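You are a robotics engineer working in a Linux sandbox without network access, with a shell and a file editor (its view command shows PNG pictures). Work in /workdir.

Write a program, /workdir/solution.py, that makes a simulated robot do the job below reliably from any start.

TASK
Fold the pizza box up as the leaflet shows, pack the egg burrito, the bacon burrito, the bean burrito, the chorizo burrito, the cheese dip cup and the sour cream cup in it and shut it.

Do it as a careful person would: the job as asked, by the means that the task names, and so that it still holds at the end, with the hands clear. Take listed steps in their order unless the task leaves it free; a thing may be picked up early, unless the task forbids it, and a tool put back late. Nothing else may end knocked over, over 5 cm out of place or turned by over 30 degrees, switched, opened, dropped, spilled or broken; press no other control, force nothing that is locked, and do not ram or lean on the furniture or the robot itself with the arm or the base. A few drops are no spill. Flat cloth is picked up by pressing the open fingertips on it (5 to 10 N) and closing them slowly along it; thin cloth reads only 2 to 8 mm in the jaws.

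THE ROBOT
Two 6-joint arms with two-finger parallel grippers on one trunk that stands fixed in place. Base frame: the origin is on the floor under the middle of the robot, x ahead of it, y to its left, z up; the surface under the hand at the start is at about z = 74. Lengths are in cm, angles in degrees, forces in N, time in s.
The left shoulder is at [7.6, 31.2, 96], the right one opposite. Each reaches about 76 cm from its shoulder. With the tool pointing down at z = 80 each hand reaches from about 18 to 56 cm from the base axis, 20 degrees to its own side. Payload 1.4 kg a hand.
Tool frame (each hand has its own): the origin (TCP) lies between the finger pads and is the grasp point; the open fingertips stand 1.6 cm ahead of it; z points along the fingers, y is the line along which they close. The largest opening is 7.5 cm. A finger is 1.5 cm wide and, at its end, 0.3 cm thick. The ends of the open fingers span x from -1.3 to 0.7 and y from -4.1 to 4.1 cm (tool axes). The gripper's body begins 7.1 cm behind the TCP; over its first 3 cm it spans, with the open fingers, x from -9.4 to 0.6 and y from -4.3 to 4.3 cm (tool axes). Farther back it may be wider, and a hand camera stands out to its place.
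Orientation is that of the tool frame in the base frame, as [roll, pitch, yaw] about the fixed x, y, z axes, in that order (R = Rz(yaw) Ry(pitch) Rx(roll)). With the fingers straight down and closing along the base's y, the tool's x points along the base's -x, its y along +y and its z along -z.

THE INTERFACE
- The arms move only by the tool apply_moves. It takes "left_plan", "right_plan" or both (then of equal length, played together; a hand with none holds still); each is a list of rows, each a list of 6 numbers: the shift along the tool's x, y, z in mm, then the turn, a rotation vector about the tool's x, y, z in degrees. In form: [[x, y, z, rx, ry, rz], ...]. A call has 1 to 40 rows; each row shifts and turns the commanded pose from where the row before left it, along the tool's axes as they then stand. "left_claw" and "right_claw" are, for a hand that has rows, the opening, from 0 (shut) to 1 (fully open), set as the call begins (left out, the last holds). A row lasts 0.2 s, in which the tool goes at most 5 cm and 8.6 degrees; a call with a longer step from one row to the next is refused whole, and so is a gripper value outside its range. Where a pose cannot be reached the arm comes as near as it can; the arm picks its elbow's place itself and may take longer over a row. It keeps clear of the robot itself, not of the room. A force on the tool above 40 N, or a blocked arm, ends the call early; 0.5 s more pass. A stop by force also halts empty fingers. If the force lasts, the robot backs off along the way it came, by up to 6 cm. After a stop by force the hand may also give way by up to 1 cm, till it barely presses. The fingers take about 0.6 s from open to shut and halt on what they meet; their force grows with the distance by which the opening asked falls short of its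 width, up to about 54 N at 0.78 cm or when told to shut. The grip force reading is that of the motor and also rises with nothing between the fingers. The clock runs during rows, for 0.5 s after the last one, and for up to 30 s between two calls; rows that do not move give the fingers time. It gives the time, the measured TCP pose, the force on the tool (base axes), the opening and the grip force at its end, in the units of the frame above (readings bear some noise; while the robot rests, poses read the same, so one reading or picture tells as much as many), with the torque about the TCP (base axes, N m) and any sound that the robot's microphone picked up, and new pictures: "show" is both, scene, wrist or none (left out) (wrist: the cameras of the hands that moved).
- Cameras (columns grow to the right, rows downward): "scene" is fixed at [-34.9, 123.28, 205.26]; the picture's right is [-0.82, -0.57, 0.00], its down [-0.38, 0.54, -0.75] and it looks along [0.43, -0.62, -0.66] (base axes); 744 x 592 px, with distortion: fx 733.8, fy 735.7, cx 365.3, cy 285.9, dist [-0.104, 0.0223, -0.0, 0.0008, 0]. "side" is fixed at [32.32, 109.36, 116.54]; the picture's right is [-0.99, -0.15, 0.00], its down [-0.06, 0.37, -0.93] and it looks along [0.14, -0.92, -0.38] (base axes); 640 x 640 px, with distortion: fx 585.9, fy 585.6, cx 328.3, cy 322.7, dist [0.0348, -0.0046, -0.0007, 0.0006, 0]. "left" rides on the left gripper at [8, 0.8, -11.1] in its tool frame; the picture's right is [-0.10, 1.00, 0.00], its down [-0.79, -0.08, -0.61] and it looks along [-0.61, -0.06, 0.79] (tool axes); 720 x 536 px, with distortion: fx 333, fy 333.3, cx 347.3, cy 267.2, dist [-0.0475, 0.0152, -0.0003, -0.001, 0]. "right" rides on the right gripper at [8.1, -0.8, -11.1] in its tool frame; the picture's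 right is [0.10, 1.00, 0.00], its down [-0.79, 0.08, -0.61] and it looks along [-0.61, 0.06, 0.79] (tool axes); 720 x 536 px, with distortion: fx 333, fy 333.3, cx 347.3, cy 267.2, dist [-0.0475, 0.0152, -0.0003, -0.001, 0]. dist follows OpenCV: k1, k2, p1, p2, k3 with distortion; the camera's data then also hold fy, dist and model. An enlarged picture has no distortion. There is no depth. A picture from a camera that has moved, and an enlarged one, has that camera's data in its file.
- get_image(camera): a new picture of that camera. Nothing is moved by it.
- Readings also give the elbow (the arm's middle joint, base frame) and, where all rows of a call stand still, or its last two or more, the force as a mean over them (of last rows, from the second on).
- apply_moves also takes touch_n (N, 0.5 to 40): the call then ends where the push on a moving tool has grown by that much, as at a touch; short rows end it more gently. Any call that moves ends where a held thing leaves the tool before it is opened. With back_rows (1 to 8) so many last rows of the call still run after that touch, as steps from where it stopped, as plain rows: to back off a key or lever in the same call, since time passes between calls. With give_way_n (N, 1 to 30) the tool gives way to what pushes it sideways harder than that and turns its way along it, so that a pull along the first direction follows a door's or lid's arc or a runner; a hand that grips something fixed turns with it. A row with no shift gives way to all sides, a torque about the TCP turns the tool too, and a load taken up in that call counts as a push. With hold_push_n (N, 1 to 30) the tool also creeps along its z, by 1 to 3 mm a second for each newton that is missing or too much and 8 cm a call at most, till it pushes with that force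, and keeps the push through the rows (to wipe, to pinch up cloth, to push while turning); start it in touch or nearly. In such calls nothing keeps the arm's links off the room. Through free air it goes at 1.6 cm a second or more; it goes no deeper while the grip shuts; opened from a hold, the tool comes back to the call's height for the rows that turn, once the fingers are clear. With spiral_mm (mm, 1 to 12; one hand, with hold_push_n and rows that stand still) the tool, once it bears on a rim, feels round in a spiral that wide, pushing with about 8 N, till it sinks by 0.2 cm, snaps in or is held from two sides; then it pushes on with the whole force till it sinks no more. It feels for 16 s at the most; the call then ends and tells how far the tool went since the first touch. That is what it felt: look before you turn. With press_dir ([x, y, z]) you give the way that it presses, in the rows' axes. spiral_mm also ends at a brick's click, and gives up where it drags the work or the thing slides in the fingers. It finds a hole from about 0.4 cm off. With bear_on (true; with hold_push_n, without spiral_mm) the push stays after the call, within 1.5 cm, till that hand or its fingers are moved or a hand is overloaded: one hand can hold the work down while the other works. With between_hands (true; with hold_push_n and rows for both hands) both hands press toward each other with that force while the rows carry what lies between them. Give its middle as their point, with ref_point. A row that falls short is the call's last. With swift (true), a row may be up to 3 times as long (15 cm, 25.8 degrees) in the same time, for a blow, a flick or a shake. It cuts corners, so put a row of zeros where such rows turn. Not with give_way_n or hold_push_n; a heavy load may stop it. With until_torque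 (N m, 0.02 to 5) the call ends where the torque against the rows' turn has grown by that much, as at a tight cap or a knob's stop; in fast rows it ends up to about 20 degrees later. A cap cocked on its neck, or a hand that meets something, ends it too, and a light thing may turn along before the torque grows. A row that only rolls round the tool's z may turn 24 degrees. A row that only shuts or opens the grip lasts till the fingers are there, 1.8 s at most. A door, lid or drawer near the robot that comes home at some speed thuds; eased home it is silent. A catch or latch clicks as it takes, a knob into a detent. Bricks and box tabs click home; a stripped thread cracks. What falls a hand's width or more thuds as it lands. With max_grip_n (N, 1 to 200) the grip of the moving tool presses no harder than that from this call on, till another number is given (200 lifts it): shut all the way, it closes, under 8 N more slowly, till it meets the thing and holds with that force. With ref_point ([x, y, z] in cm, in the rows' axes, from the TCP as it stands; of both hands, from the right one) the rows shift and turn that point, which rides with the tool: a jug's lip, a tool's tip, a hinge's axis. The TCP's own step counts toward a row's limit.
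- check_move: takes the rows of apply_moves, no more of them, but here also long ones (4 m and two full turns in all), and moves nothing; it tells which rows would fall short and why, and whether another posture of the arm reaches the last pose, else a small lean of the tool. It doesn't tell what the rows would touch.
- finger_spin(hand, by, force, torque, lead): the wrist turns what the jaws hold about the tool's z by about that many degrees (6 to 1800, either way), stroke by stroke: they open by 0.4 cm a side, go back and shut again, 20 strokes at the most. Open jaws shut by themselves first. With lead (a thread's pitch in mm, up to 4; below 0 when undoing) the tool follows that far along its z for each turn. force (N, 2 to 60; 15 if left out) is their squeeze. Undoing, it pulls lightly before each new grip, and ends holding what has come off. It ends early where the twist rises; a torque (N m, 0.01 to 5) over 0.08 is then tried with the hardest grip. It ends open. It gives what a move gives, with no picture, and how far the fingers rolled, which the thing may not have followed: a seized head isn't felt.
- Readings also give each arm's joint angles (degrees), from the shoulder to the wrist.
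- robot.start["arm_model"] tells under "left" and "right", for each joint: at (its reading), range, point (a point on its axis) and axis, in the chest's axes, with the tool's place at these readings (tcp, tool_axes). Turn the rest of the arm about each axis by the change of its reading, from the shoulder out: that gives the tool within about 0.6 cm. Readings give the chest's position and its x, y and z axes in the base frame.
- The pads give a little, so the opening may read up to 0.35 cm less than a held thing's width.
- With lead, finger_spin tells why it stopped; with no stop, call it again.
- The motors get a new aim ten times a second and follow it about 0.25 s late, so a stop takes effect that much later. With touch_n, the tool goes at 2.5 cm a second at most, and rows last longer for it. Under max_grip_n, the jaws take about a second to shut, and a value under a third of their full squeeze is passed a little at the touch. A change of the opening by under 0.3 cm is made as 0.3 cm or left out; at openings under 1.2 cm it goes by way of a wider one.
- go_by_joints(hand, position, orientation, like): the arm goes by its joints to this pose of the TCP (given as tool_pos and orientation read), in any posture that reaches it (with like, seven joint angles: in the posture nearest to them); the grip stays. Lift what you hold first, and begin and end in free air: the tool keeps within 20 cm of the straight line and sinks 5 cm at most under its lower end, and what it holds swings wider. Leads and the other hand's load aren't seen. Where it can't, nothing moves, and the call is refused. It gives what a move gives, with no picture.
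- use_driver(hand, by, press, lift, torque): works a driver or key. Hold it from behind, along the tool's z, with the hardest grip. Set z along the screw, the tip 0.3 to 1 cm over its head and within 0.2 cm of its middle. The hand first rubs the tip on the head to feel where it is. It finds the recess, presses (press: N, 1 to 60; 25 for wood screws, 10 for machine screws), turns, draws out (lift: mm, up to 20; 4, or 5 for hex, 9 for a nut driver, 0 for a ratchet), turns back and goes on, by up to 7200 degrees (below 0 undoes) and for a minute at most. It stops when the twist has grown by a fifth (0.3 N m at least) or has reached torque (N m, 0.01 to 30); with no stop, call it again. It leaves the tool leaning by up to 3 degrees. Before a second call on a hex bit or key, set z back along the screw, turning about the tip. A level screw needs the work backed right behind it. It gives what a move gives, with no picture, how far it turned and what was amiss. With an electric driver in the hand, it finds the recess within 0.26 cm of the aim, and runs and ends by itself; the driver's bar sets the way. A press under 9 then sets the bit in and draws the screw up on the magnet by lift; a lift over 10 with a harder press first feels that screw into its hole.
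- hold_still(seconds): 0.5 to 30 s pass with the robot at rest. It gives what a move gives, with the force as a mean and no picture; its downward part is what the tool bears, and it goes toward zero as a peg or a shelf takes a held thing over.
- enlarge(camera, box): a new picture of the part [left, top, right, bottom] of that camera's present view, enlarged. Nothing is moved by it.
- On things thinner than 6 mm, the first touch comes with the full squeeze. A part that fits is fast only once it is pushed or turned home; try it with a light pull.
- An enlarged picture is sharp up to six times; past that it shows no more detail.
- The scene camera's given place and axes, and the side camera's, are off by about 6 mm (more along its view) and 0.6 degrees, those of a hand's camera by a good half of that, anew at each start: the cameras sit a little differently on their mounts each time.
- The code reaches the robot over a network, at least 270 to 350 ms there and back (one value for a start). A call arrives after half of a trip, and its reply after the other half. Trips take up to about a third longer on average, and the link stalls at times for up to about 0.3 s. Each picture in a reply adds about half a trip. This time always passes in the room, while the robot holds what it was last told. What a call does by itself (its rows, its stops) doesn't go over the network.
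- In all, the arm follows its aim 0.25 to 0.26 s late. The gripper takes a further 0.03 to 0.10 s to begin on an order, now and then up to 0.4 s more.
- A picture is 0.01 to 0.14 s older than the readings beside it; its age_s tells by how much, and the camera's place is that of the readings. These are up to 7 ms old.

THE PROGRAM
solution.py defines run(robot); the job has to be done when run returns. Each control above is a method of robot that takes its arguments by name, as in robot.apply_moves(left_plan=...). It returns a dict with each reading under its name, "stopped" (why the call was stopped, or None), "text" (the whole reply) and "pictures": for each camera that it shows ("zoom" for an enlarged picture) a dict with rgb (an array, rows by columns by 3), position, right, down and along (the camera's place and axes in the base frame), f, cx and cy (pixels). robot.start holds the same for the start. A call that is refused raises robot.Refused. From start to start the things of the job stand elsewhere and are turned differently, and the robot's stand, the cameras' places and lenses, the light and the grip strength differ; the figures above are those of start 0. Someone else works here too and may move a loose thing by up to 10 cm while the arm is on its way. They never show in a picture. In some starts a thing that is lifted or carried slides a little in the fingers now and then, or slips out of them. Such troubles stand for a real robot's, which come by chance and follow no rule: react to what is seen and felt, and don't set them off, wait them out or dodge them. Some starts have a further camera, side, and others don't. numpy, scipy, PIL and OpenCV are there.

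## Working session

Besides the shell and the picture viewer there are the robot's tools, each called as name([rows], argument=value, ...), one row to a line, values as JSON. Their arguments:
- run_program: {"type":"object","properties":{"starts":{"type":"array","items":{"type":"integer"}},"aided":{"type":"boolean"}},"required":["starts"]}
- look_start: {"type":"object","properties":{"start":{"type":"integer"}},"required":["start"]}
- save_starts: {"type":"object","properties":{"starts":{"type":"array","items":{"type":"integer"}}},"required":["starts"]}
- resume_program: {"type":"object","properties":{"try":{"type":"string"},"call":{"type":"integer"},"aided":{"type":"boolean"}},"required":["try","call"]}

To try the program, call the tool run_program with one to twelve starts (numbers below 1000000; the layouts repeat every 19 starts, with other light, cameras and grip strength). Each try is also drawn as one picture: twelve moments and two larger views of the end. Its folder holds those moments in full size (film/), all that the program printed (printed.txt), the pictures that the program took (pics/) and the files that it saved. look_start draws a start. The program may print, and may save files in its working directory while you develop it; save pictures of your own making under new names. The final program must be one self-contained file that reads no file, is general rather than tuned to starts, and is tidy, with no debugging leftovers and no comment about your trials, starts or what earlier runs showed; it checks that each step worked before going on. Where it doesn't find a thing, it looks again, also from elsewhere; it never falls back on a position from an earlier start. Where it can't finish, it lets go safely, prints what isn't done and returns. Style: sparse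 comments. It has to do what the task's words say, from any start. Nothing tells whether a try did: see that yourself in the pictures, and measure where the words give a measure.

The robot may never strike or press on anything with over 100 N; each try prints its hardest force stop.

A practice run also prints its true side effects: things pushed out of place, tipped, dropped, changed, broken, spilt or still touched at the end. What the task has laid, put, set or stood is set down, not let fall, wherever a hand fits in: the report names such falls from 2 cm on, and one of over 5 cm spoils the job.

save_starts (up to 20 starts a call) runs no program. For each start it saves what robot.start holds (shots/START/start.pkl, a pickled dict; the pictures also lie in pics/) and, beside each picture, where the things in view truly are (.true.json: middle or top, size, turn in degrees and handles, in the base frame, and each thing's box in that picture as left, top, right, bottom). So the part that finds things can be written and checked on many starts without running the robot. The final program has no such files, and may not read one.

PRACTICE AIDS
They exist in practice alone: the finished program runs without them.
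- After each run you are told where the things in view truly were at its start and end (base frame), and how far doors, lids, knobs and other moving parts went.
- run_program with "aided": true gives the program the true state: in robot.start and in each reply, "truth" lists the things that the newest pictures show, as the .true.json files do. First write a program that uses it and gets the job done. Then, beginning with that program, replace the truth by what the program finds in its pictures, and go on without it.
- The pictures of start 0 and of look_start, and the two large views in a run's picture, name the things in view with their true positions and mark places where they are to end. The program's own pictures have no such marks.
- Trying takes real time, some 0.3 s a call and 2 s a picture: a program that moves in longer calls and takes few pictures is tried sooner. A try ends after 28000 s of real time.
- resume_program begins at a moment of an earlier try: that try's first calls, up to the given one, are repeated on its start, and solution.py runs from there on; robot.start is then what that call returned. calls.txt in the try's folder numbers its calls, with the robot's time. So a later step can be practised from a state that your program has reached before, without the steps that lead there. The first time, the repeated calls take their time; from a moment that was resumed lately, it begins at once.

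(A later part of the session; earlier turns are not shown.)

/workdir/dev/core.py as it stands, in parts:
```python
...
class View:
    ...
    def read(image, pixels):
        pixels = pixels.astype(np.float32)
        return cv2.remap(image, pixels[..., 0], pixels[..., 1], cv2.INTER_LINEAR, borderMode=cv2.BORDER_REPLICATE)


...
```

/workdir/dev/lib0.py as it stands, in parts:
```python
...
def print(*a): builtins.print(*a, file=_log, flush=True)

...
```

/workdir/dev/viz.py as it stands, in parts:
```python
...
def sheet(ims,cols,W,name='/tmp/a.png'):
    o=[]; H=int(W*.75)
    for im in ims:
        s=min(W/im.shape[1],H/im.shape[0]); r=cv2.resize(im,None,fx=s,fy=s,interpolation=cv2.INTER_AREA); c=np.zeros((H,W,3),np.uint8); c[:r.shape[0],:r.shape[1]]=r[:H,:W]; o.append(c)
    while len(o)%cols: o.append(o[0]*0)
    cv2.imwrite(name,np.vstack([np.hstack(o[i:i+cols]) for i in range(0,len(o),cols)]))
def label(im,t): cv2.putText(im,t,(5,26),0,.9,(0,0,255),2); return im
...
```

View /workdir/runs/085_start1014/film.png

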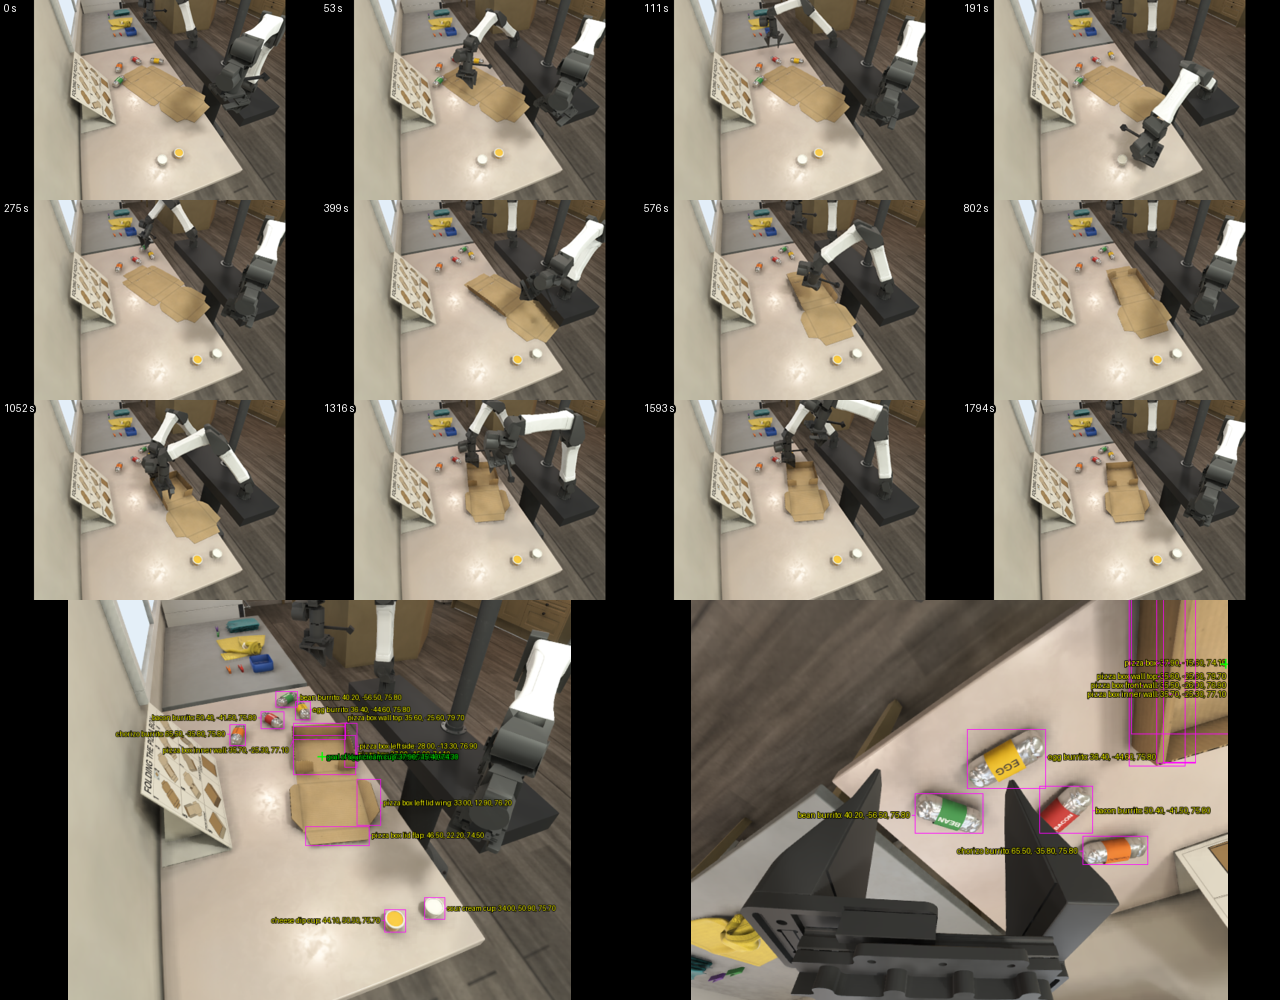

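View /workdir/runs/085_start1019/film.png

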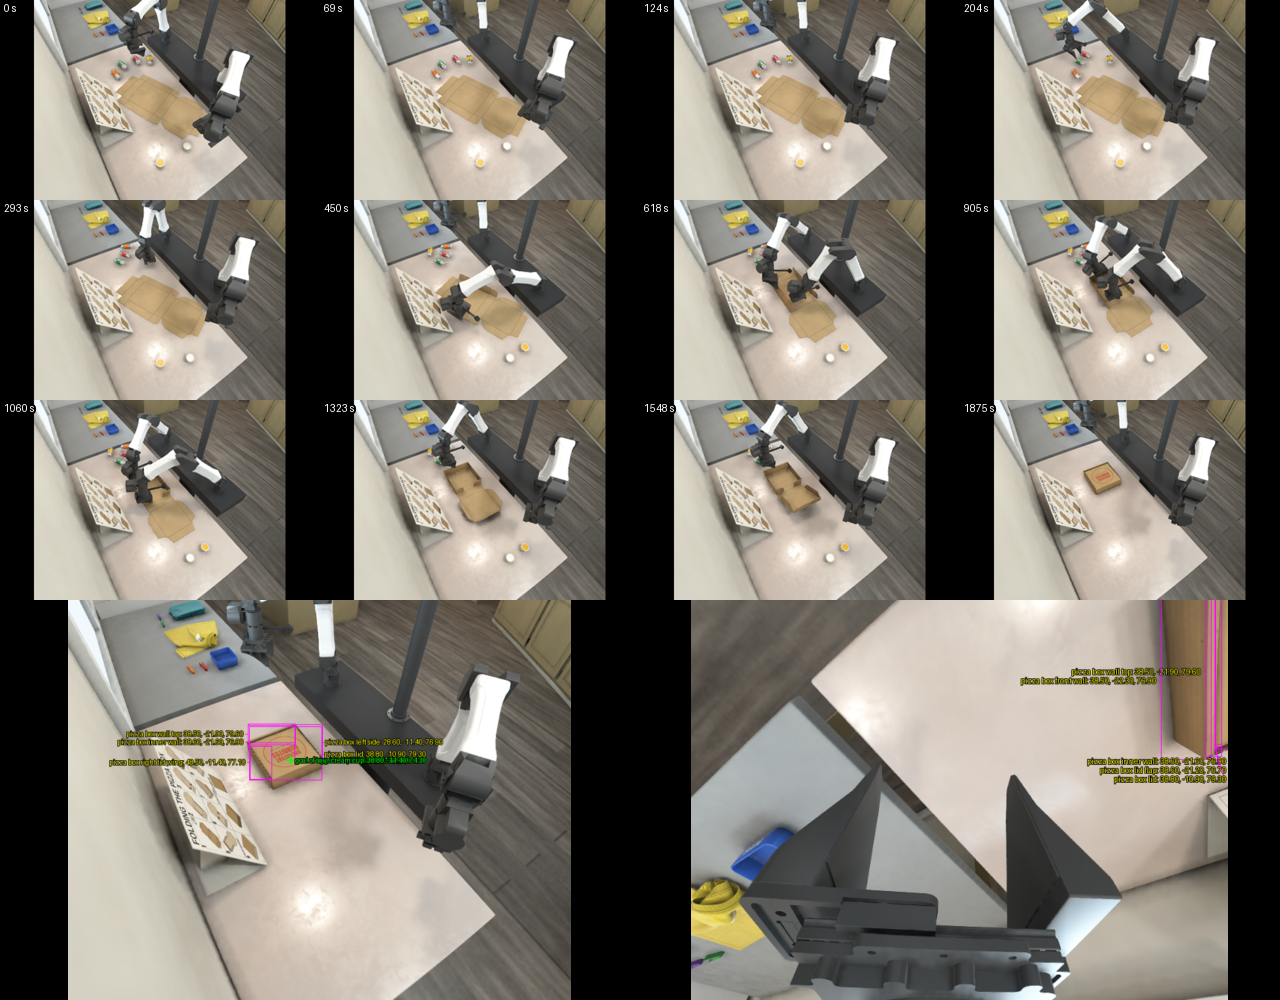

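```bash
cd /workdir; ls runs/085_start1014 runs/085_start1014/film; ls runs/085_start1014/pics | wc -l; ls runs/085_start1014/pics | tail -60 | tr '\n' ' '; cat runs/085_start1014/printed.txt; cat dev/m; tail -5 runs/085_start1014/calls.txt | cut -c1-300
```

```text
runs/085_start1014:
calls.txt
film
film.png
pics
printed.txt
solution.py

runs/085_start1014/film:
00_0s.png
01_53s.png
02_111s.png
03_191s.png
04_275s.png
05_399s.png
06_576s.png
07_802s.png
08_1052s.png
09_1316s.png
10_1593s.png
11_1794s.png
244
522_left.json 522_left.png 525_left.json 525_left.png 527_left.json 527_left.png 531_left.json 531_left.png 533_left.json 533_left.png 536_left.json 536_left.png 552_right.json 552_right.png 554_right.json 554_right.png 556_right.json 556_right.png 562_left.json 562_left.png 564_left.json 564_left.png 567_left.json 567_left.png 569_left.json 569_left.png 583_right.json 583_right.png 585_right.json 585_right.png 587_right.json 587_right.png 592_left.json 592_left.png 594_left.json 594_left.png 598_left.json 598_left.png 600_left.json 600_left.png 603_left.json 603_left.png 619_right.json 619_right.png 621_right.json 621_right.png 623_right.json 623_right.png 629_left.json 629_left.png 631_left.json 631_left.png 634_left.json 634_left.png 636_left.json 636_left.png 650_right.json 650_right.png 652_right.json 652_right.png folding the flap: the fingers missed the flap
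folding the flap: the left hand was stopped on its way
folding the flap: the fingers missed the flap
folding the flap: the left hand was stopped on its way
Stopped: folding the flap did not work. Not done: folding the lid, packing the food, shutting the box.
#!/usr/bin/env python3
# usage: m [run] [first:last] [cols] [width]  -> /tmp/a.png from look_*.pkl
import sys,glob,pickle,cv2,numpy as np
sys.path.insert(0,'/workdir/dev')
from viz import sheet,label
a=sys.argv[1:]+[None]*4
d=sorted(glob.glob(f'/workdir/runs/{a[0] if a[0] not in(None,"-") else ""}*'))[-1]
lo,hi=map(int,(a[1] or '0:9999').split(':')); ims=[]
for f in sorted(glob.glob(d+'/look_*.pkl')):
    n=int(f[-8:-4])
    if lo<=n<=hi:
        x=pickle.load(open(f,'rb')); ims.append(label(np.ascontiguousarray(cv2.imdecode(x['picture']['rgb'],1)[...,::-1]),f"{n} {x['camera'][0]}"))
sheet(ims,int(a[2] or 4),int(a[3] or 360)); print(d,len(ims))
591 1783.5 s apply_moves
592 1783.8 s get_image
593 1787.4 s apply_moves
594 1787.7 s get_image
595 1794.0 s apply_moves
```

```bash
cd /workdir; cat > dev/pm <<'EOF'
#!/usr/bin/env python3
# usage: pm run lo:hi cols width -> /tmp/a.png from pics
import sys,glob,cv2,numpy as np,os
sys.path.insert(0,'/workdir/dev')
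from viz import sheet,label
a=sys.argv[1:]+[None]*4
d=sorted(glob.glob(f'/workdir/runs/{a[0]}*'))[-1]
lo,hi=map(int,(a[1] or '0:9999').split(':')); ims=[]
for f in sorted(glob.glob(d+'/pics/*.png'),key=lambda f:int(os.path.basename(f).split('_')[0])):
    n=int(os.path.basename(f).split('_')[0])
    if lo<=n<=hi: ims.append(label(np.ascontiguousarray(cv2.imread(f)[...,::-1]),os.path.basename(f)[:-4]))
sheet(ims,int(a[2] or 4),int(a[3] or 360)); print(d,len(ims))
EOF
chmod +x dev/pm; ls runs/085_start1014/pics/*.png | xargs -n1 basename | sort -n | tr '\n' ' '; echo; ls runs/085_start1019/pics/*.png | xargs -n1 basename | sort -n | tail -30| tr '\n' ' '; dev/pm 085_start1014 380:500 5 300; cp /tmp/a.png /tmp/b.png; dev/pm 085_start1019 690:9999 4 360
```

```text
000_left.png 000_right.png 000_scene.png 000_side.png 005_left.png 007_left.png 010_left.png 012_left.png 015_right.png 017_right.png 020_right.png 022_right.png 025_right.png 027_right.png 030_right.png 032_right.png 036_left.png 039_left.png 042_left.png 044_left.png 049_right.png 051_right.png 054_right.png 057_right.png 059_left.png 062_left.png 064_left.png 068_right.png 089_left.png 105_left.png 121_right.png 124_right.png 146_right.png 148_right.png 152_left.png 181_left.png 183_left.png 186_left.png 189_left.png 197_left.png 199_left.png 202_left.png 204_left.png 236_left.png 239_left.png 241_left.png 249_left.png 251_left.png 258_right.png 287_right.png 313_right.png 316_right.png 319_left.png 327_left.png 329_left.png 335_right.png 343_right.png 355_right.png 357_right.png 361_left.png 365_right.png 378_right.png 380_right.png 386_right.png 411_right.png 414_right.png 416_right.png 421_left.png 423_left.png 425_left.png 434_left.png 442_left.png 444_left.png 447_left.png 449_left.png 452_left.png 460_left.png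 468_left.png 470_left.png 474_left.png 476_left.png 484_left.png 486_left.png 489_left.png 491_left.png 494_left.png 502_left.png 504_left.png 507_left.png 509_left.png 511_left.png 520_left.png 522_left.png 525_left.png 527_left.png 531_left.png 533_left.png 536_left.png 552_right.png 554_right.png 556_right.png 562_left.png 564_left.png 567_left.png 569_left.png 583_right.png 585_right.png 587_right.png 592_left.png 594_left.png 598_left.png 600_left.png 603_left.png 619_right.png 621_right.png 623_right.png 629_left.png 631_left.png 634_left.png 636_left.png 650_right.png 652_right.png 
603_left.png 625_left.png 627_left.png 631_right.png 636_left.png 638_left.png 646_left.png 648_left.png 656_right.png 663_right.png 671_right.png 673_right.png 680_right.png 688_right.png 690_right.png 698_right.png 706_right.png 708_right.png 715_right.png 722_right.png 725_left.png 736_left.png 744_left.png 746_left.png 753_left.png 759_left.png 762_right.png 764_right.png 788_right.png 790_right.png /workdir/runs/085_start1014 24
/workdir/runs/085_start1019 16
```

View /tmp/a.png

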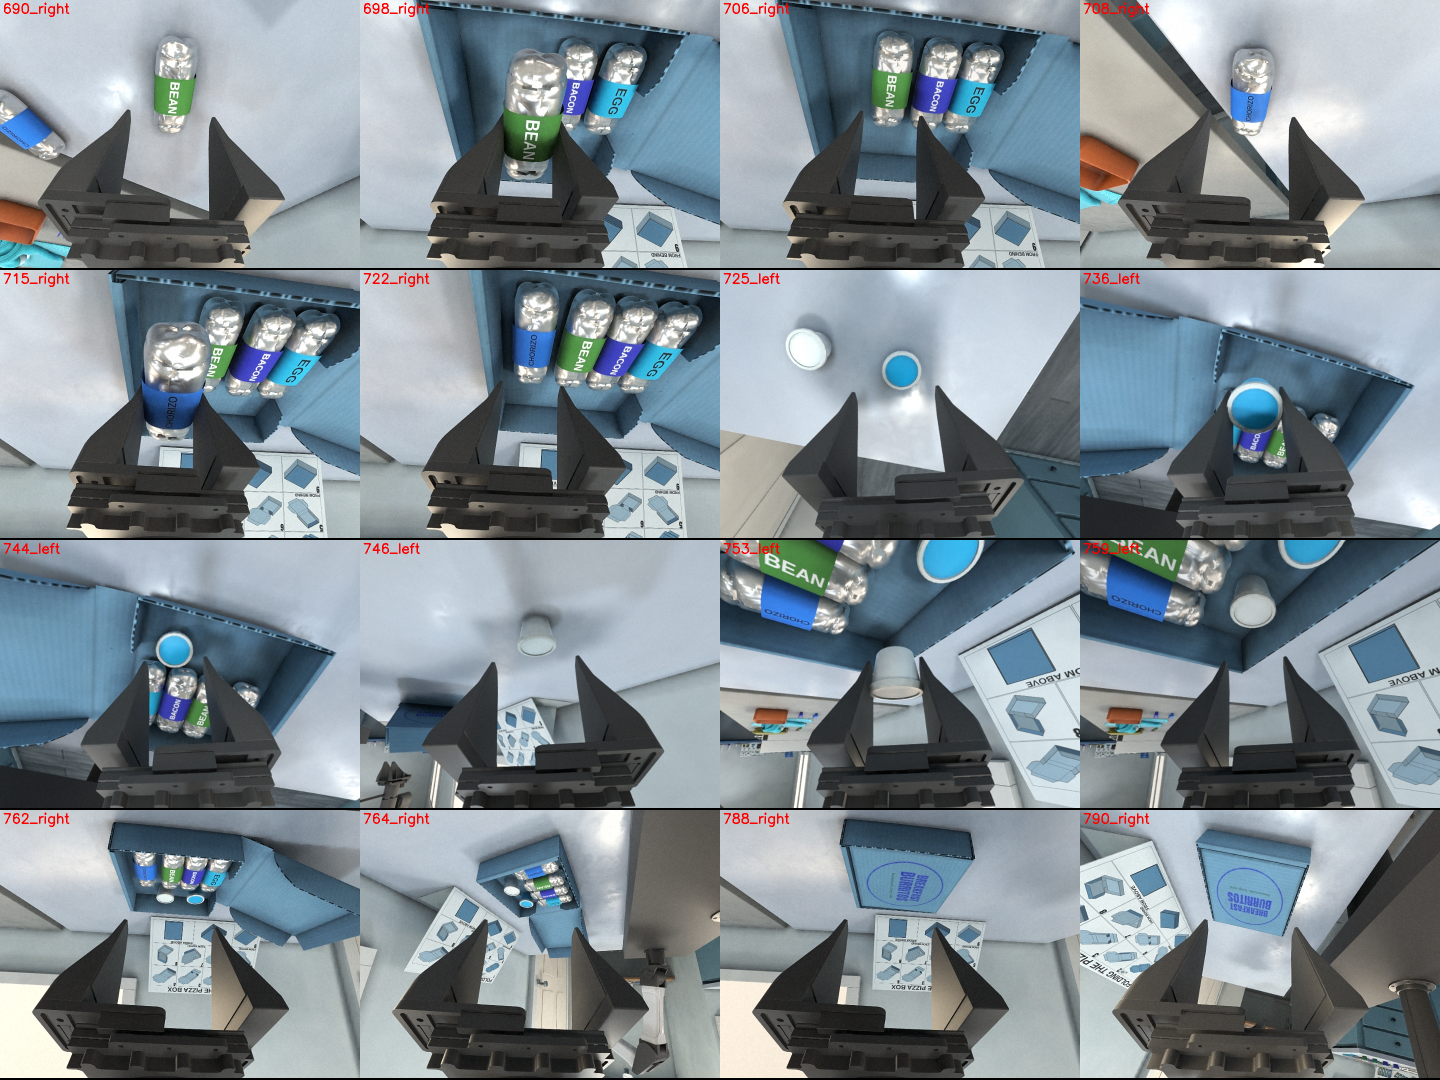

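View /tmp/b.png

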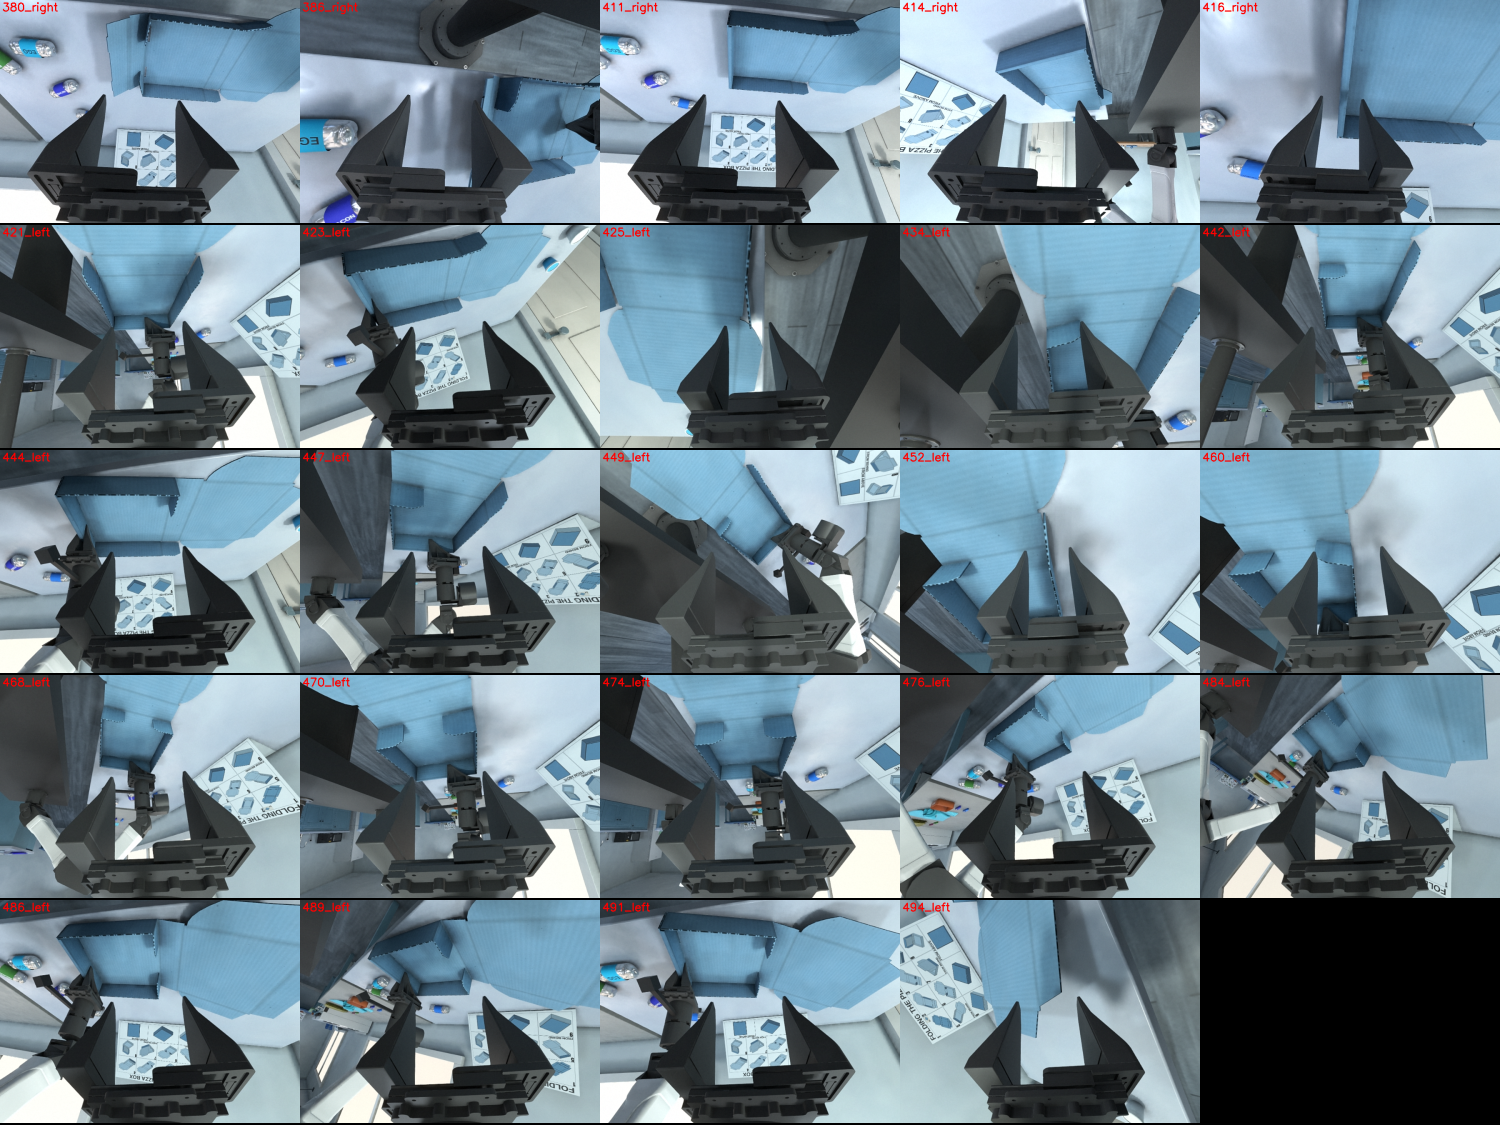

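```bash
cd /workdir; sed -i 's/np.ascontiguousarray(cv2.imread(f)\[...,::-1\])/cv2.imread(f)/' dev/pm; sed -n 1,30p dev/viz.py; dev/pm 085_start1014 470:511 3 520; grep -n "" runs/085_start1014/calls.txt | sed -n 1,3p; python3 - <<'EOF'
import json,glob,numpy as np
for n in ('470_left','476_left','484_left','486_left'):
    print(n,open(f'/workdir/runs/085_start1014/pics/{n}.json').read()[:600])
EOF
```

```text
import sys; sys.path.insert(0,'/workdir/dev')
from core import *
def draw(view,state,im=None,col=(255,0,0),allp=False):
    im=np.ascontiguousarray(im)
    F=frames_in_camera(view,state)
    if allp:
        P=at(F[EDGE_PANEL],EDGE_POINT); vis=card_depth(F,P)>1-.5/norm(P); px=view.pixels(P)[vis&(P[:,2]>2)]
    else: px=outline_in_view(view,F)[2]
    for p in px: cv2.circle(im,(int(p[0]*8),int(p[1]*8)),8,col,-1,cv2.LINE_AA,3)
    return im
def sheet(ims,cols,W,name='/tmp/a.png'):
    o=[]; H=int(W*.75)
    for im in ims:
        s=min(W/im.shape[1],H/im.shape[0]); r=cv2.resize(im,None,fx=s,fy=s,interpolation=cv2.INTER_AREA); c=np.zeros((H,W,3),np.uint8); c[:r.shape[0],:r.shape[1]]=r[:H,:W]; o.append(c)
    while len(o)%cols: o.append(o[0]*0)
    cv2.imwrite(name,np.vstack([np.hstack(o[i:i+cols]) for i in range(0,len(o),cols)]))
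def label(im,t): cv2.putText(im,t,(5,26),0,.9,(0,0,255),2); return im
def tool(S,h): return pose(S[h+'_tool_pos'],Rotation.from_euler('xyz',S[h+'_orientation'],degrees=True).as_matrix())
np.set_printoptions(suppress=True,precision=2,linewidth=200)
def view_of(d,arms):
    a=arms.get(d['camera'])
    if a: a.reading=d['reading']
    return View(d['picture'],a)
def calib(D,n=99,noise=(1.5,-1,2)):
    arms={h:Arm(h) for h in('left','right')}; S=[]; pl=D[0]['truth'][0]+[noise[0],noise[1],0,0,0,noise[2]]
    for h,a in arms.items():
        Dh=[d for d in D if d['camera']==h]
        sh=[mount_shift(view_of(d,arms),d['opening']) for d in Dh[:n+4]]; a.shift=np.median([x for x in sh if x is not None],0); k=0
        for d in Dh:
            v=view_of(d,arms); x=np.zeros(27); x[PLACE]=pl; sp=np.zeros(27); sp[:6]=[3,3,3,1.5,1.5,1]
/workdir/runs/085_start1014 13
1:1 0.9 s go_by_joints
2:2 1.9 s go_by_joints
3:3 5.1 s apply_moves
470_left {"position": [40.7, 32.19, 96.29], "right": [0.9988, -0.0474, 0.0137], "down": [-0.0272, -0.2998, 0.9536], "along": [-0.041, -0.9528, -0.3007], "f": 333.0, "cx": 347.3, "cy": 267.2, "fy": 333.3, "dist": [-0.0475, 0.0152, -0.0003, -0.001, 0], "model": "radial", "age_s": 0.133}
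476_left {"position": [12.03, 11.66, 113.11], "right": [0.5397, 0.8417, 0.0173], "down": [0.3778, -0.2607, 0.8884], "along": [0.7522, -0.473, -0.4587], "f": 333.0, "cx": 347.3, "cy": 267.2, "fy": 333.3, "dist": [-0.0475, 0.0152, -0.0003, -0.001, 0], "model": "radial", "age_s": 0.131}
484_left {"position": [27.03, 28.09, 107.49], "right": [0.5448, 0.6824, -0.4873], "down": [0.6709, -0.006, 0.7416], "along": [0.5031, -0.731, -0.4611], "f": 333.0, "cx": 347.3, "cy": 267.2, "fy": 333.3, "dist": [-0.0475, 0.0152, -0.0003, -0.001, 0], "model": "radial", "age_s": 0.121}
486_left {"position": [14.29, 3.11, 105.13], "right": [0.0866, 0.9788, -0.1858], "down": [0.516, 0.1154, 0.8488], "along": [0.8522, -0.1694, -0.495], "f": 333.0, "cx": 347.3, "cy": 267.2, "fy": 333.3, "dist": [-0.0475, 0.0152, -0.0003, -0.001, 0], "model": "radial", "age_s": 0.129}
```

View /tmp/a.png

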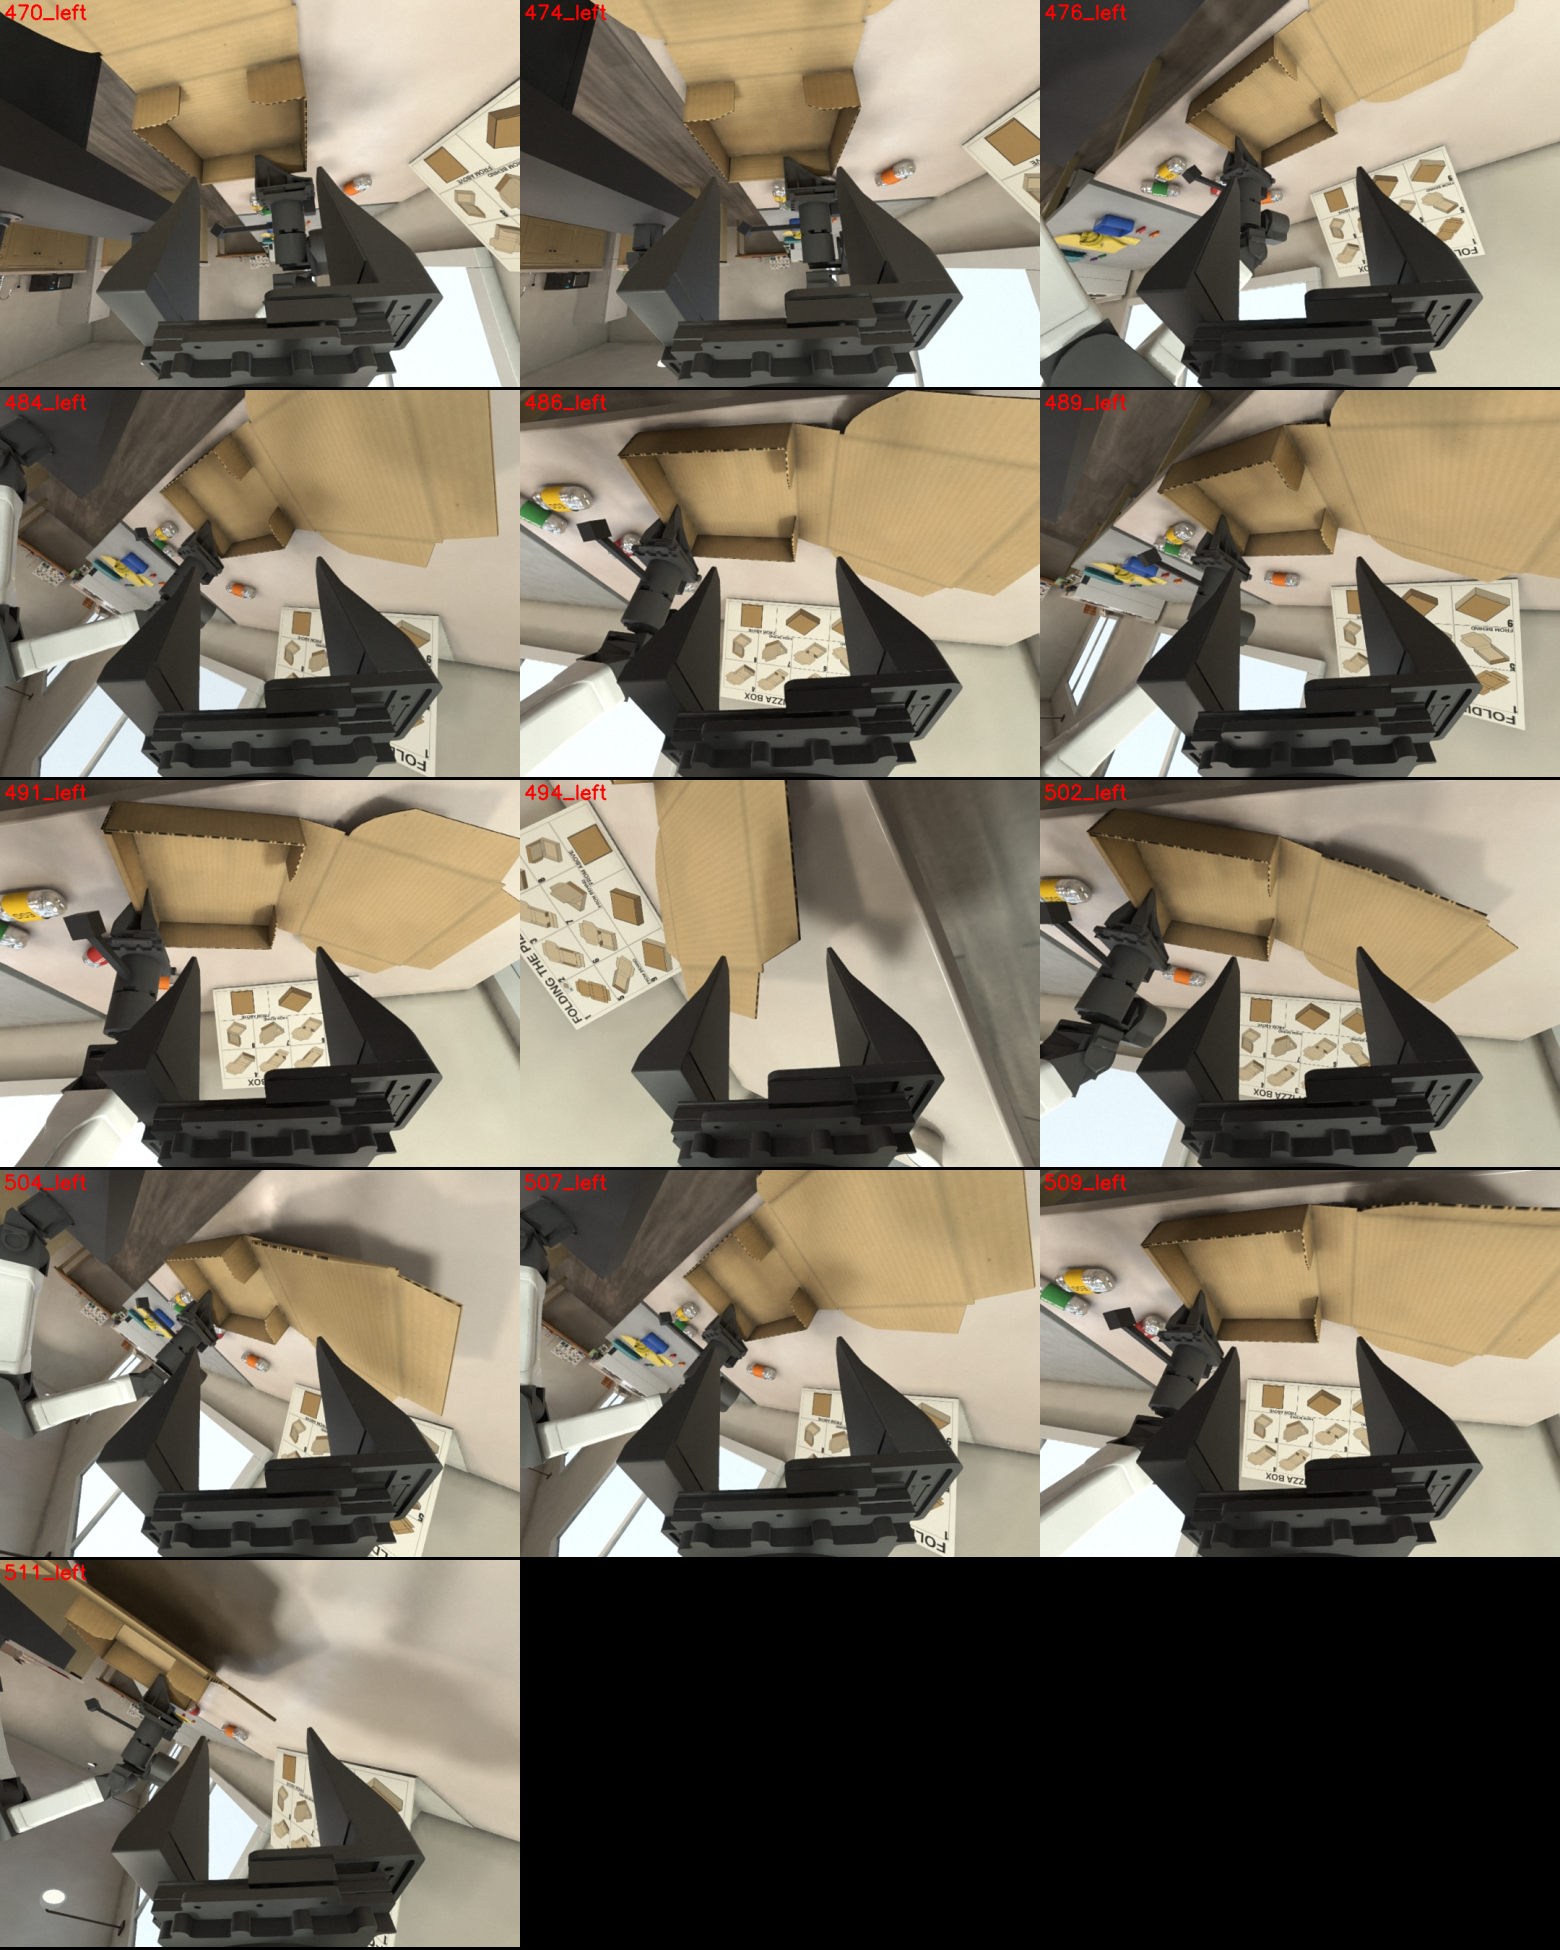

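View /workdir/runs/085_start1014/film/09_1316s.png

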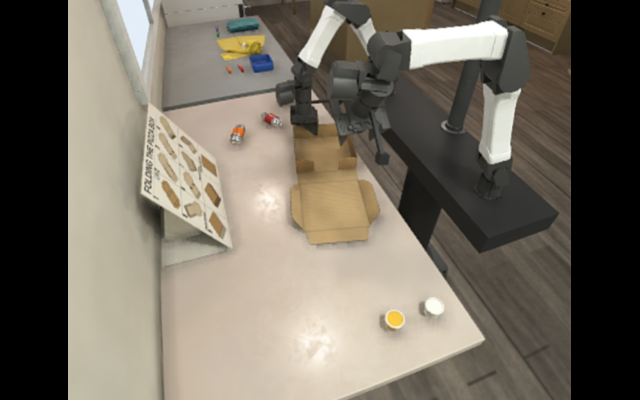

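save_starts(starts=[1014])

```text
shots/1014: start.pkl, pics/000_scene.true.json, pics/000_right.true.json, pics/000_left.true.json, pics/000_side.true.json
```

```bash
cd /workdir; sed -n 425,470p runs/085_start1014/calls.txt | tr '\n' ';'; echo; cat dev/lab.py; cat dev/aid.py
```

```text
425 1117.2 s apply_moves;426 1117.5 s get_image;427 1125.0 s apply_moves;428 1128.3 s apply_moves;429 1130.3 s apply_moves;430 1133.5 s apply_moves;431 1138.0 s apply_moves;432 1143.0 s apply_moves;433 1146.6 s apply_moves;434 1146.9 s get_image;435 1151.5 s apply_moves;436 1151.8 s get_image;437 1157.4 s apply_moves;438 1160.8 s apply_moves;439 1161.1 s get_image;440 1164.9 s apply_moves;441 1165.2 s get_image;442 1171.7 s apply_moves;443 1172.0 s get_image;444 1174.1 s apply_moves;445 1177.9 s apply_moves;446 1181.1 s apply_moves;447 1183.7 s apply_moves;448 1186.0 s apply_moves;449 1187.4 s apply_moves;450 1190.8 s apply_moves;451 1191.1 s get_image;452 1196.3 s apply_moves;453 1196.6 s get_image;454 1202.8 s apply_moves;455 1204.7 s apply_moves;456 1205.0 s get_image;457 1209.7 s apply_moves;458 1210.0 s get_image;459 1217.7 s apply_moves;460 1218.0 s get_image;461 1220.0 s apply_moves;462 1224.0 s apply_moves;463 1227.2 s apply_moves;464 1229.9 s apply_moves;465 1231.7 s apply_moves;466 1233.2 s apply_moves;467 1237.6 s apply_moves;468 1237.9 s get_image;469 1242.6 s apply_moves;470 1242.9 s get_image;
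"""offline planning helper"""
import sys,time; sys.path.insert(0,'/workdir/dev')
from core import *
np.set_printoptions(suppress=True,precision=1,linewidth=200)
def leaf(x,y,a): return (flat(x,y,a)@pose(R=turn(V,-60))@pose((15.5,0,0)),np.array([15.5,21.3,.3]))
class Off(Job):
    def __init__(s,place,up=(),foot=(60,0,0),**angles):
        s.left,s.right=s.arms=Arm('left'),Arm('right'); s.items={}; s.leaflet=leaf(*foot); s.angles=np.zeros(len(NAMES)); s.random=np.random.default_rng(0); s.firm=(); s.packed=[]; s.edge=(0,15); s.misses=0; s.clicks=0
        s.place=place_of(place)
        for a in s.arms: a.aim=a.reading=pose((27,46*a.side,100),DOWN)
        for n in up: s.expect(n,90)
        for n,a in angles.items(): s.expect(n.replace('_',' '),a)
    def why(s,arm,way,opening=0,skip=()):
        q,slack=arm.joints(way); m,r=arm.balls(q,opening)
        print('q',q[[0,len(q)//2,-1]].round().tolist()); print('slack',slack); print('bar',block_gap(m,r,CROSSBAR)); print('table',(m[...,4:,2]-r[4:]).min(-1)-74); print('leaf',block_gap(m,r,s.leaflet))
        for n,b in zip([n for n in NAMES if n not in skip],s.panel_blocks(skip)):
            g=block_gap(m[...,FINGER_BALLS:,:],r[FINGER_BALLS:],b)
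            if g.min()<1: print(n,g)
TRAY=SIDES+FRONT_EARS+FRONT+BACK_EARS
def zx(T): return f'z={np.round(T[:3,2],2).tolist()} x={np.round(T[:3,0],2).tolist()}'
class Dry(Off):
    """follows every command exactly; no pictures"""
    def play(s,arm,aims,options):
        arm.aim=arm.reading=aims[-1]; c=options.get(arm.name+'_claw'); s.n=getattr(s,'n',0)+1
        if c is not None: arm.opening=c*7.5 or (.8 if 'max_grip_n' in options and options['max_grip_n']<100 else 0)
        z=at(np.array(aims),TIP)[:,2].min()-TABLE
        return {'stopped':None}
    def take_over(s,arm): arm.astray=False
    def view(s,arm): return None
    def aim(s,arm,way,panel='base'): s.frame(panel); return way
    def inspect(s,arm,*panels):
        arm.mount=pose((8,0,-11),turn(V,-37)@turn(UP,90)); s.spread(panels); s.overlook(arm,panels,[]); print('  inspect',arm.name,panels,s.spot)
    def choose(s,arm,ways,*a,**k):
        b,sc=super().choose(arm,ways,*a,**k); f=sys._getframe(1)
        if f.f_code.co_name=='pick_way': f=f.f_back
        if sc<0 and not getattr(s,'mute',0): print('   choose',f.f_code.co_name,arm.name,round(sc,1))
        return b,sc
    def best_spot(s,*a):
        s.mute=1; t=time.time(); r=super().best_spot(*a); s.mute=0; print('   spot',r,round(time.time()-t,1),'s'); return r
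    def achieve(s,what,*a,**k): print(what); return super().achieve(what,*a,**k)
def restore(run,call,cls=None):
    import pickle
    fh=open(f'/workdir/runs/{run}/state.pkl','rb'); S=None
    try:
        while 1:
            x=pickle.load(fh)
            if x[1]>call: break
            S=x
    except EOFError: pass
    s=(cls or Off)((38,0,0)); s.__dict__.update(S[2]); return s
"""practice harness: logging, truth, resume"""
import sys,pickle,glob,time,builtins,copy,traceback
sys.path.insert(0,'/workdir/dev')
import core
from core import *
np.set_printoptions(suppress=True,precision=1,linewidth=200)
TN={'far side':'right side','near side':'left side','far front ear':'right front ear','far back ear':'right back ear','near front ear':'left front ear','near back ear':'left back ear','front':'front wall','top':'wall top','inner':'inner wall','back':'back wall','lid':'lid','far wing':'right lid wing','near wing':'left lid wing','flap':'lid flap'}
SHORT={n:''.join(w[0] for w in n.split()) if ' ' in n else n for n in NAMES}
_log=open('log.txt','w'); _txt=open('text.txt','w')
def log(*a): builtins.print(*a,file=_log,flush=True)
core.print=lambda *a,**k:(log('PRINT',*a),builtins.print(*a,**k))
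def fmt(angles,least=1.5): return ' '.join(f'{SHORT[n]}={a:.0f}' for n,a in zip(NAMES,angles) if abs(a)>least)
class Spy:
    def __init__(s,robot):
        s.r=robot; s.start=robot.start; s.Refused=robot.Refused; s.n=0; s.truth={}; s.fresh=set(); s.take(robot.start); s.cell=None; s.t=robot.start['t']
    def take(s,r):
        if r.get('truth'): s.fresh={t['name'] for t in r['truth']}
        for t in r.get('truth') or []: s.truth[t['name']]=t
        s.t=r.get('t',getattr(s,'t',0)) or getattr(s,'t',0)
    def __getattr__(s,name):
        def call(**k):
            r=getattr(s.r,name)(**k); s.n+=1; s.last=r; s.take(r); builtins.print('#',s.n,name,r['text'],file=_txt,flush=True)
            if name=='apply_moves':
                extra=[l for l in r['text'].split('\n') if l and not l.startswith(('left_','right_','t:','chest','head','left joints','right joints','stops so far'))]
                if extra: log('   TXT',s.n,extra)
            return r
        return call
    def state(s):
        t=s.truth.get('pizza box')
        if not t: return None,None
        return np.array([*t['centre'][:2],74,0,0,t['yaw']],float),np.array([s.truth.get('pizza box '+TN.get(n,''),{}).get('now',0) for n in NAMES],float)
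    def items(s): return {n:np.array([*t['centre'][:2],t.get('yaw',0)],float) for n,t in s.truth.items() if n in SIZES}
class Logged:
    most={}; peek_cam=None; show=None; quiet=False; tag=''; peek=(); mute=0
    def __init__(s,robot,resume=None):
        s.spy=Spy(robot); s.old=None
        if robot.start['t']>0:
            for f in sorted(glob.glob('/workdir/runs/*/state.pkl'))[::-1]:
                S=[]; fh=open(f,'rb')
                try:
                    while 1: S.append(pickle.load(fh))
                except EOFError: pass
                c=[x for x in S if x[0]<=robot.start['t']+.06]
                if c and robot.start['t']-c[-1][0]<8 and all(norm(robot.start[b.name+'_tool_pos']-pos(b.reading))<.3 for b in c[-1][2]['arms']):
                    s.old=c[-1]; log('resumed from',f,c[-1][1]); break
            else: log('resumed without state')
        super().__init__(s.spy); s.spy.cell=s
        if s.old:
            for a,b in zip(s.arms,s.old[2]['arms']): b.__dict__={**a.__dict__,**b.__dict__}
            s.__dict__.update(s.old[2])
        s.spy.n+=resume or 0
        s.fh=open('state.pkl','wb')
    def take_over(s,arm):
        if not s.old or hasattr(s,'fh'): super().take_over(arm)
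    def save(s):
        pickle.dump((s.spy.t,s.spy.n,{k:v for k,v in s.__dict__.items() if k not in('robot','spy','fh','tag','quiet','old','mute','peek','seen','most','peek_cam','show','limit')}),s.fh); s.fh.flush()
    def move(s,arm,*a,**k):
        if s.spy.t>getattr(s,'limit',1e9): raise KeyboardInterrupt('time')
        ok=super().move(arm,*a,**k); s.save(); f=sys._getframe(1); names=[]
        while f and len(names)<2: names.append(f'{f.f_code.co_name}:{f.f_lineno}'); f=f.f_back
        if s.peek and names[0].split(':')[0] in s.peek: cam=s.peek_cam or arm.name; s.robot.get_image(camera=cam); s.record(cam,s.spy.last['pictures'][cam]); s.save(); names[0]+=' ['+s.brief()+']'
        if not s.quiet:
            B=inverse(s.box) if s.place is not None else np.eye(4)
            log(f"#{s.spy.n} {'<'.join(names)} {arm.name[0]} tip={at(B@arm.pose,TIP)} F={rot(B)@arm.force()} w={arm.opening:.2f} g={arm.grip:.0f}"+('' if ok else ' STOP'))
        return ok
    def brief(s):
        pl,an=s.spy.state(); t=s.spy.truth['pizza box']
        return f"{pl[[0,1,5]]} t{t['tilt']} "+fmt([a if 'pizza box '+TN.get(n,'') in s.spy.fresh and (not s.show or n in s.show) else 0 for n,a in zip(NAMES,an)])
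    def record(s,camera,picture,**more):
        arm=getattr(s,camera,None); p=dict(picture); p['rgb']=cv2.imencode('.jpg',p['rgb'],[cv2.IMWRITE_JPEG_QUALITY,97,cv2.IMWRITE_JPEG_SAMPLING_FACTOR,cv2.IMWRITE_JPEG_SAMPLING_FACTOR_444])[1]
        pickle.dump(dict(n=s.spy.n,camera=camera,picture=p,reading=arm and arm.reading,shift=arm and arm.shift,opening=arm and arm.opening,force=arm and arm.force(),truth=s.spy.state(),fresh=s.spy.fresh,items=s.spy.items(),raw=s.spy.truth.get('pizza box'),**more),open(f'look_{s.spy.n:04d}.pkl','wb'))
def load(run,pat='*'):
    for f in sorted(glob.glob(f'/workdir/runs/{run}*/look_{pat}.pkl')):
        d=pickle.load(open(f,'rb')); d['picture']['rgb']=cv2.imdecode(d['picture']['rgb'],1); d['file']=f; yield d
_find=core.find_item
def _logged_find(view,name,middle,reach,leaflet):
    r=_find(view,name,middle,reach,leaflet)
    if np.max(reach)<13: log(f'   FIND {name} {reach} {r[0]} like={r[1]:.2f} el={unit(pos(view.camera())-(*middle[:2],77))[2]:.2f} was {middle}')
    return r
core.find_item=_logged_find
class J(Logged,Job):
    limit=2900
    def view(s,arm):
        v=super().view(arm); s.seen=s.spy.n; s.both=getattr(s,'both',set())|s.spy.fresh
        s.record(arm.name,s.spy.last['pictures'][arm.name],place=None if s.place is None else s.place.copy(),angles=s.angles.copy(),firm=s.firm,known=dict(s.items),arms=copy.deepcopy(s.arms)); s.save(); return v
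    def true_text(s):
        pl,an=s.spy.state()
        if pl is None: return ''
        an=[a if 'pizza box '+TN.get(n,'') in s.spy.fresh else 0 for n,a in zip(NAMES,an)]
        return f" | TRUE {pl[[0,1,5]]} t{s.spy.truth['pizza box']['tilt']} {fmt(an)}"
    def match(s,*a):
        f=super().match(*a); s.fitted=[(int(x.agree),int(x.disagree)) for x in f]; return f
    def aim(s,arm,way,*a):
        try: return super().aim(arm,way,*a)
        finally: s.save(); log(f'#{s.seen} AIM {arm.name[0]} {s.fitted} {s.spot} b={arm.bias} {fmt(s.angles)}'+s.true_text())
    def inspect(s,arm,*panels):
        s.both=set(); n=s.spy.n; before=(s.place.copy(),s.angles.copy()); super().inspect(arm,*panels); s.spy.fresh=s.both; s.save()
        pickle.dump((n,s.spy.n,panels,before,s.spy.state(),s.both),open(f'insp_{s.spy.n:04d}.pkl','wb'))
        log(f'#{s.seen} LOOK {arm.name[0]} {s.fitted} {s.spot} b={arm.bias} {fmt(s.angles)}'+s.true_text())
    def tune(s,views):
        ok=super().tune(views); log('TUNE',ok,len(views),s.spot,*[f'{a.offsets} {a.shift} {a.white*100}' for a in s.arms],s.true_text()); return ok
    def confirm(s,name,guess,*a):
        ok=super().confirm(name,guess,*a); log(f'#{s.seen} CONFIRM',name,ok,guess,s.items.get(name),'| TRUE',s.spy.items().get(name)); s.save(); return ok
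    def choose(s,arm,ways,*a,**k):
        b,sc=super().choose(arm,ways,*a,**k); f=sys._getframe(1)
        if f.f_code.co_name=='pick_way': f=f.f_back
        if s.mute or f.f_code.co_name in('park','watch','overlook') and sc>-20: return b,sc
        R=rot(ways[b,min(1,ways.shape[1]-1)]); log(f'   choose {f.f_code.co_name} {arm.name[0]} {sc:.1f} z={np.round(R[:,2],2).tolist()} x={np.round(R[:,0],2).tolist()}'); return b,sc
    def best_spot(s,*a):
        s.mute=1; r=super().best_spot(*a); s.mute=0; log('   spot',r); return r
    def transfer_plan(s,name,*a):
        r=super().transfer_plan(name,*a); G=flat(*s.items[name])@r[1]; log(f'   transfer {name} {r[0].name} ease={s.ease(name):.1f} z={G[:3,2].round(2).tolist()} roll={G[2,1]:.2f} from {s.items[name]} to {r[2]} | TRUE {s.spy.items().get(name)}'); return r
    def transfer(s,name,*a):
        try: return super().transfer(name,*a)
        finally:
            s.robot.get_image(camera='scene'); t=s.spy.truth.get(name,{}); log(f'#{s.spy.n} PUT {name} {s.items.get(name)} | TRUE {t.get("centre")} {t.get("yaw")} t{t.get("tilt")}'); s.save()
    def achieve(s,what,missing,step,*a,**k):
        def logged():
            log(f'STEP {what} #{s.spy.n} t={s.spy.t:.0f} cpu={time.process_time():.0f}'); count[0]+=1
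            if count[0]>s.most.get(what.split()[0],99): raise KeyboardInterrupt(what)
            step()
        count=[0]
        return super().achieve(what,missing,logged,*a,**k)
    def stages(s,*names):
        try:
            for n in names: log(f'STAGE {n} #{s.spy.n} t={s.spy.t:.0f}'); getattr(s,n)()
            log(f'ALLDONE #{s.spy.n} t={s.spy.t:.0f} cpu={time.process_time():.0f}')
        except (Failed,KeyboardInterrupt) as e: log('GAVE UP',e,f'#{s.spy.n}'); builtins.print('gave up',e)
        except Exception: log('CRASH',traceback.format_exc()); builtins.print(traceback.format_exc()[-400:])
```

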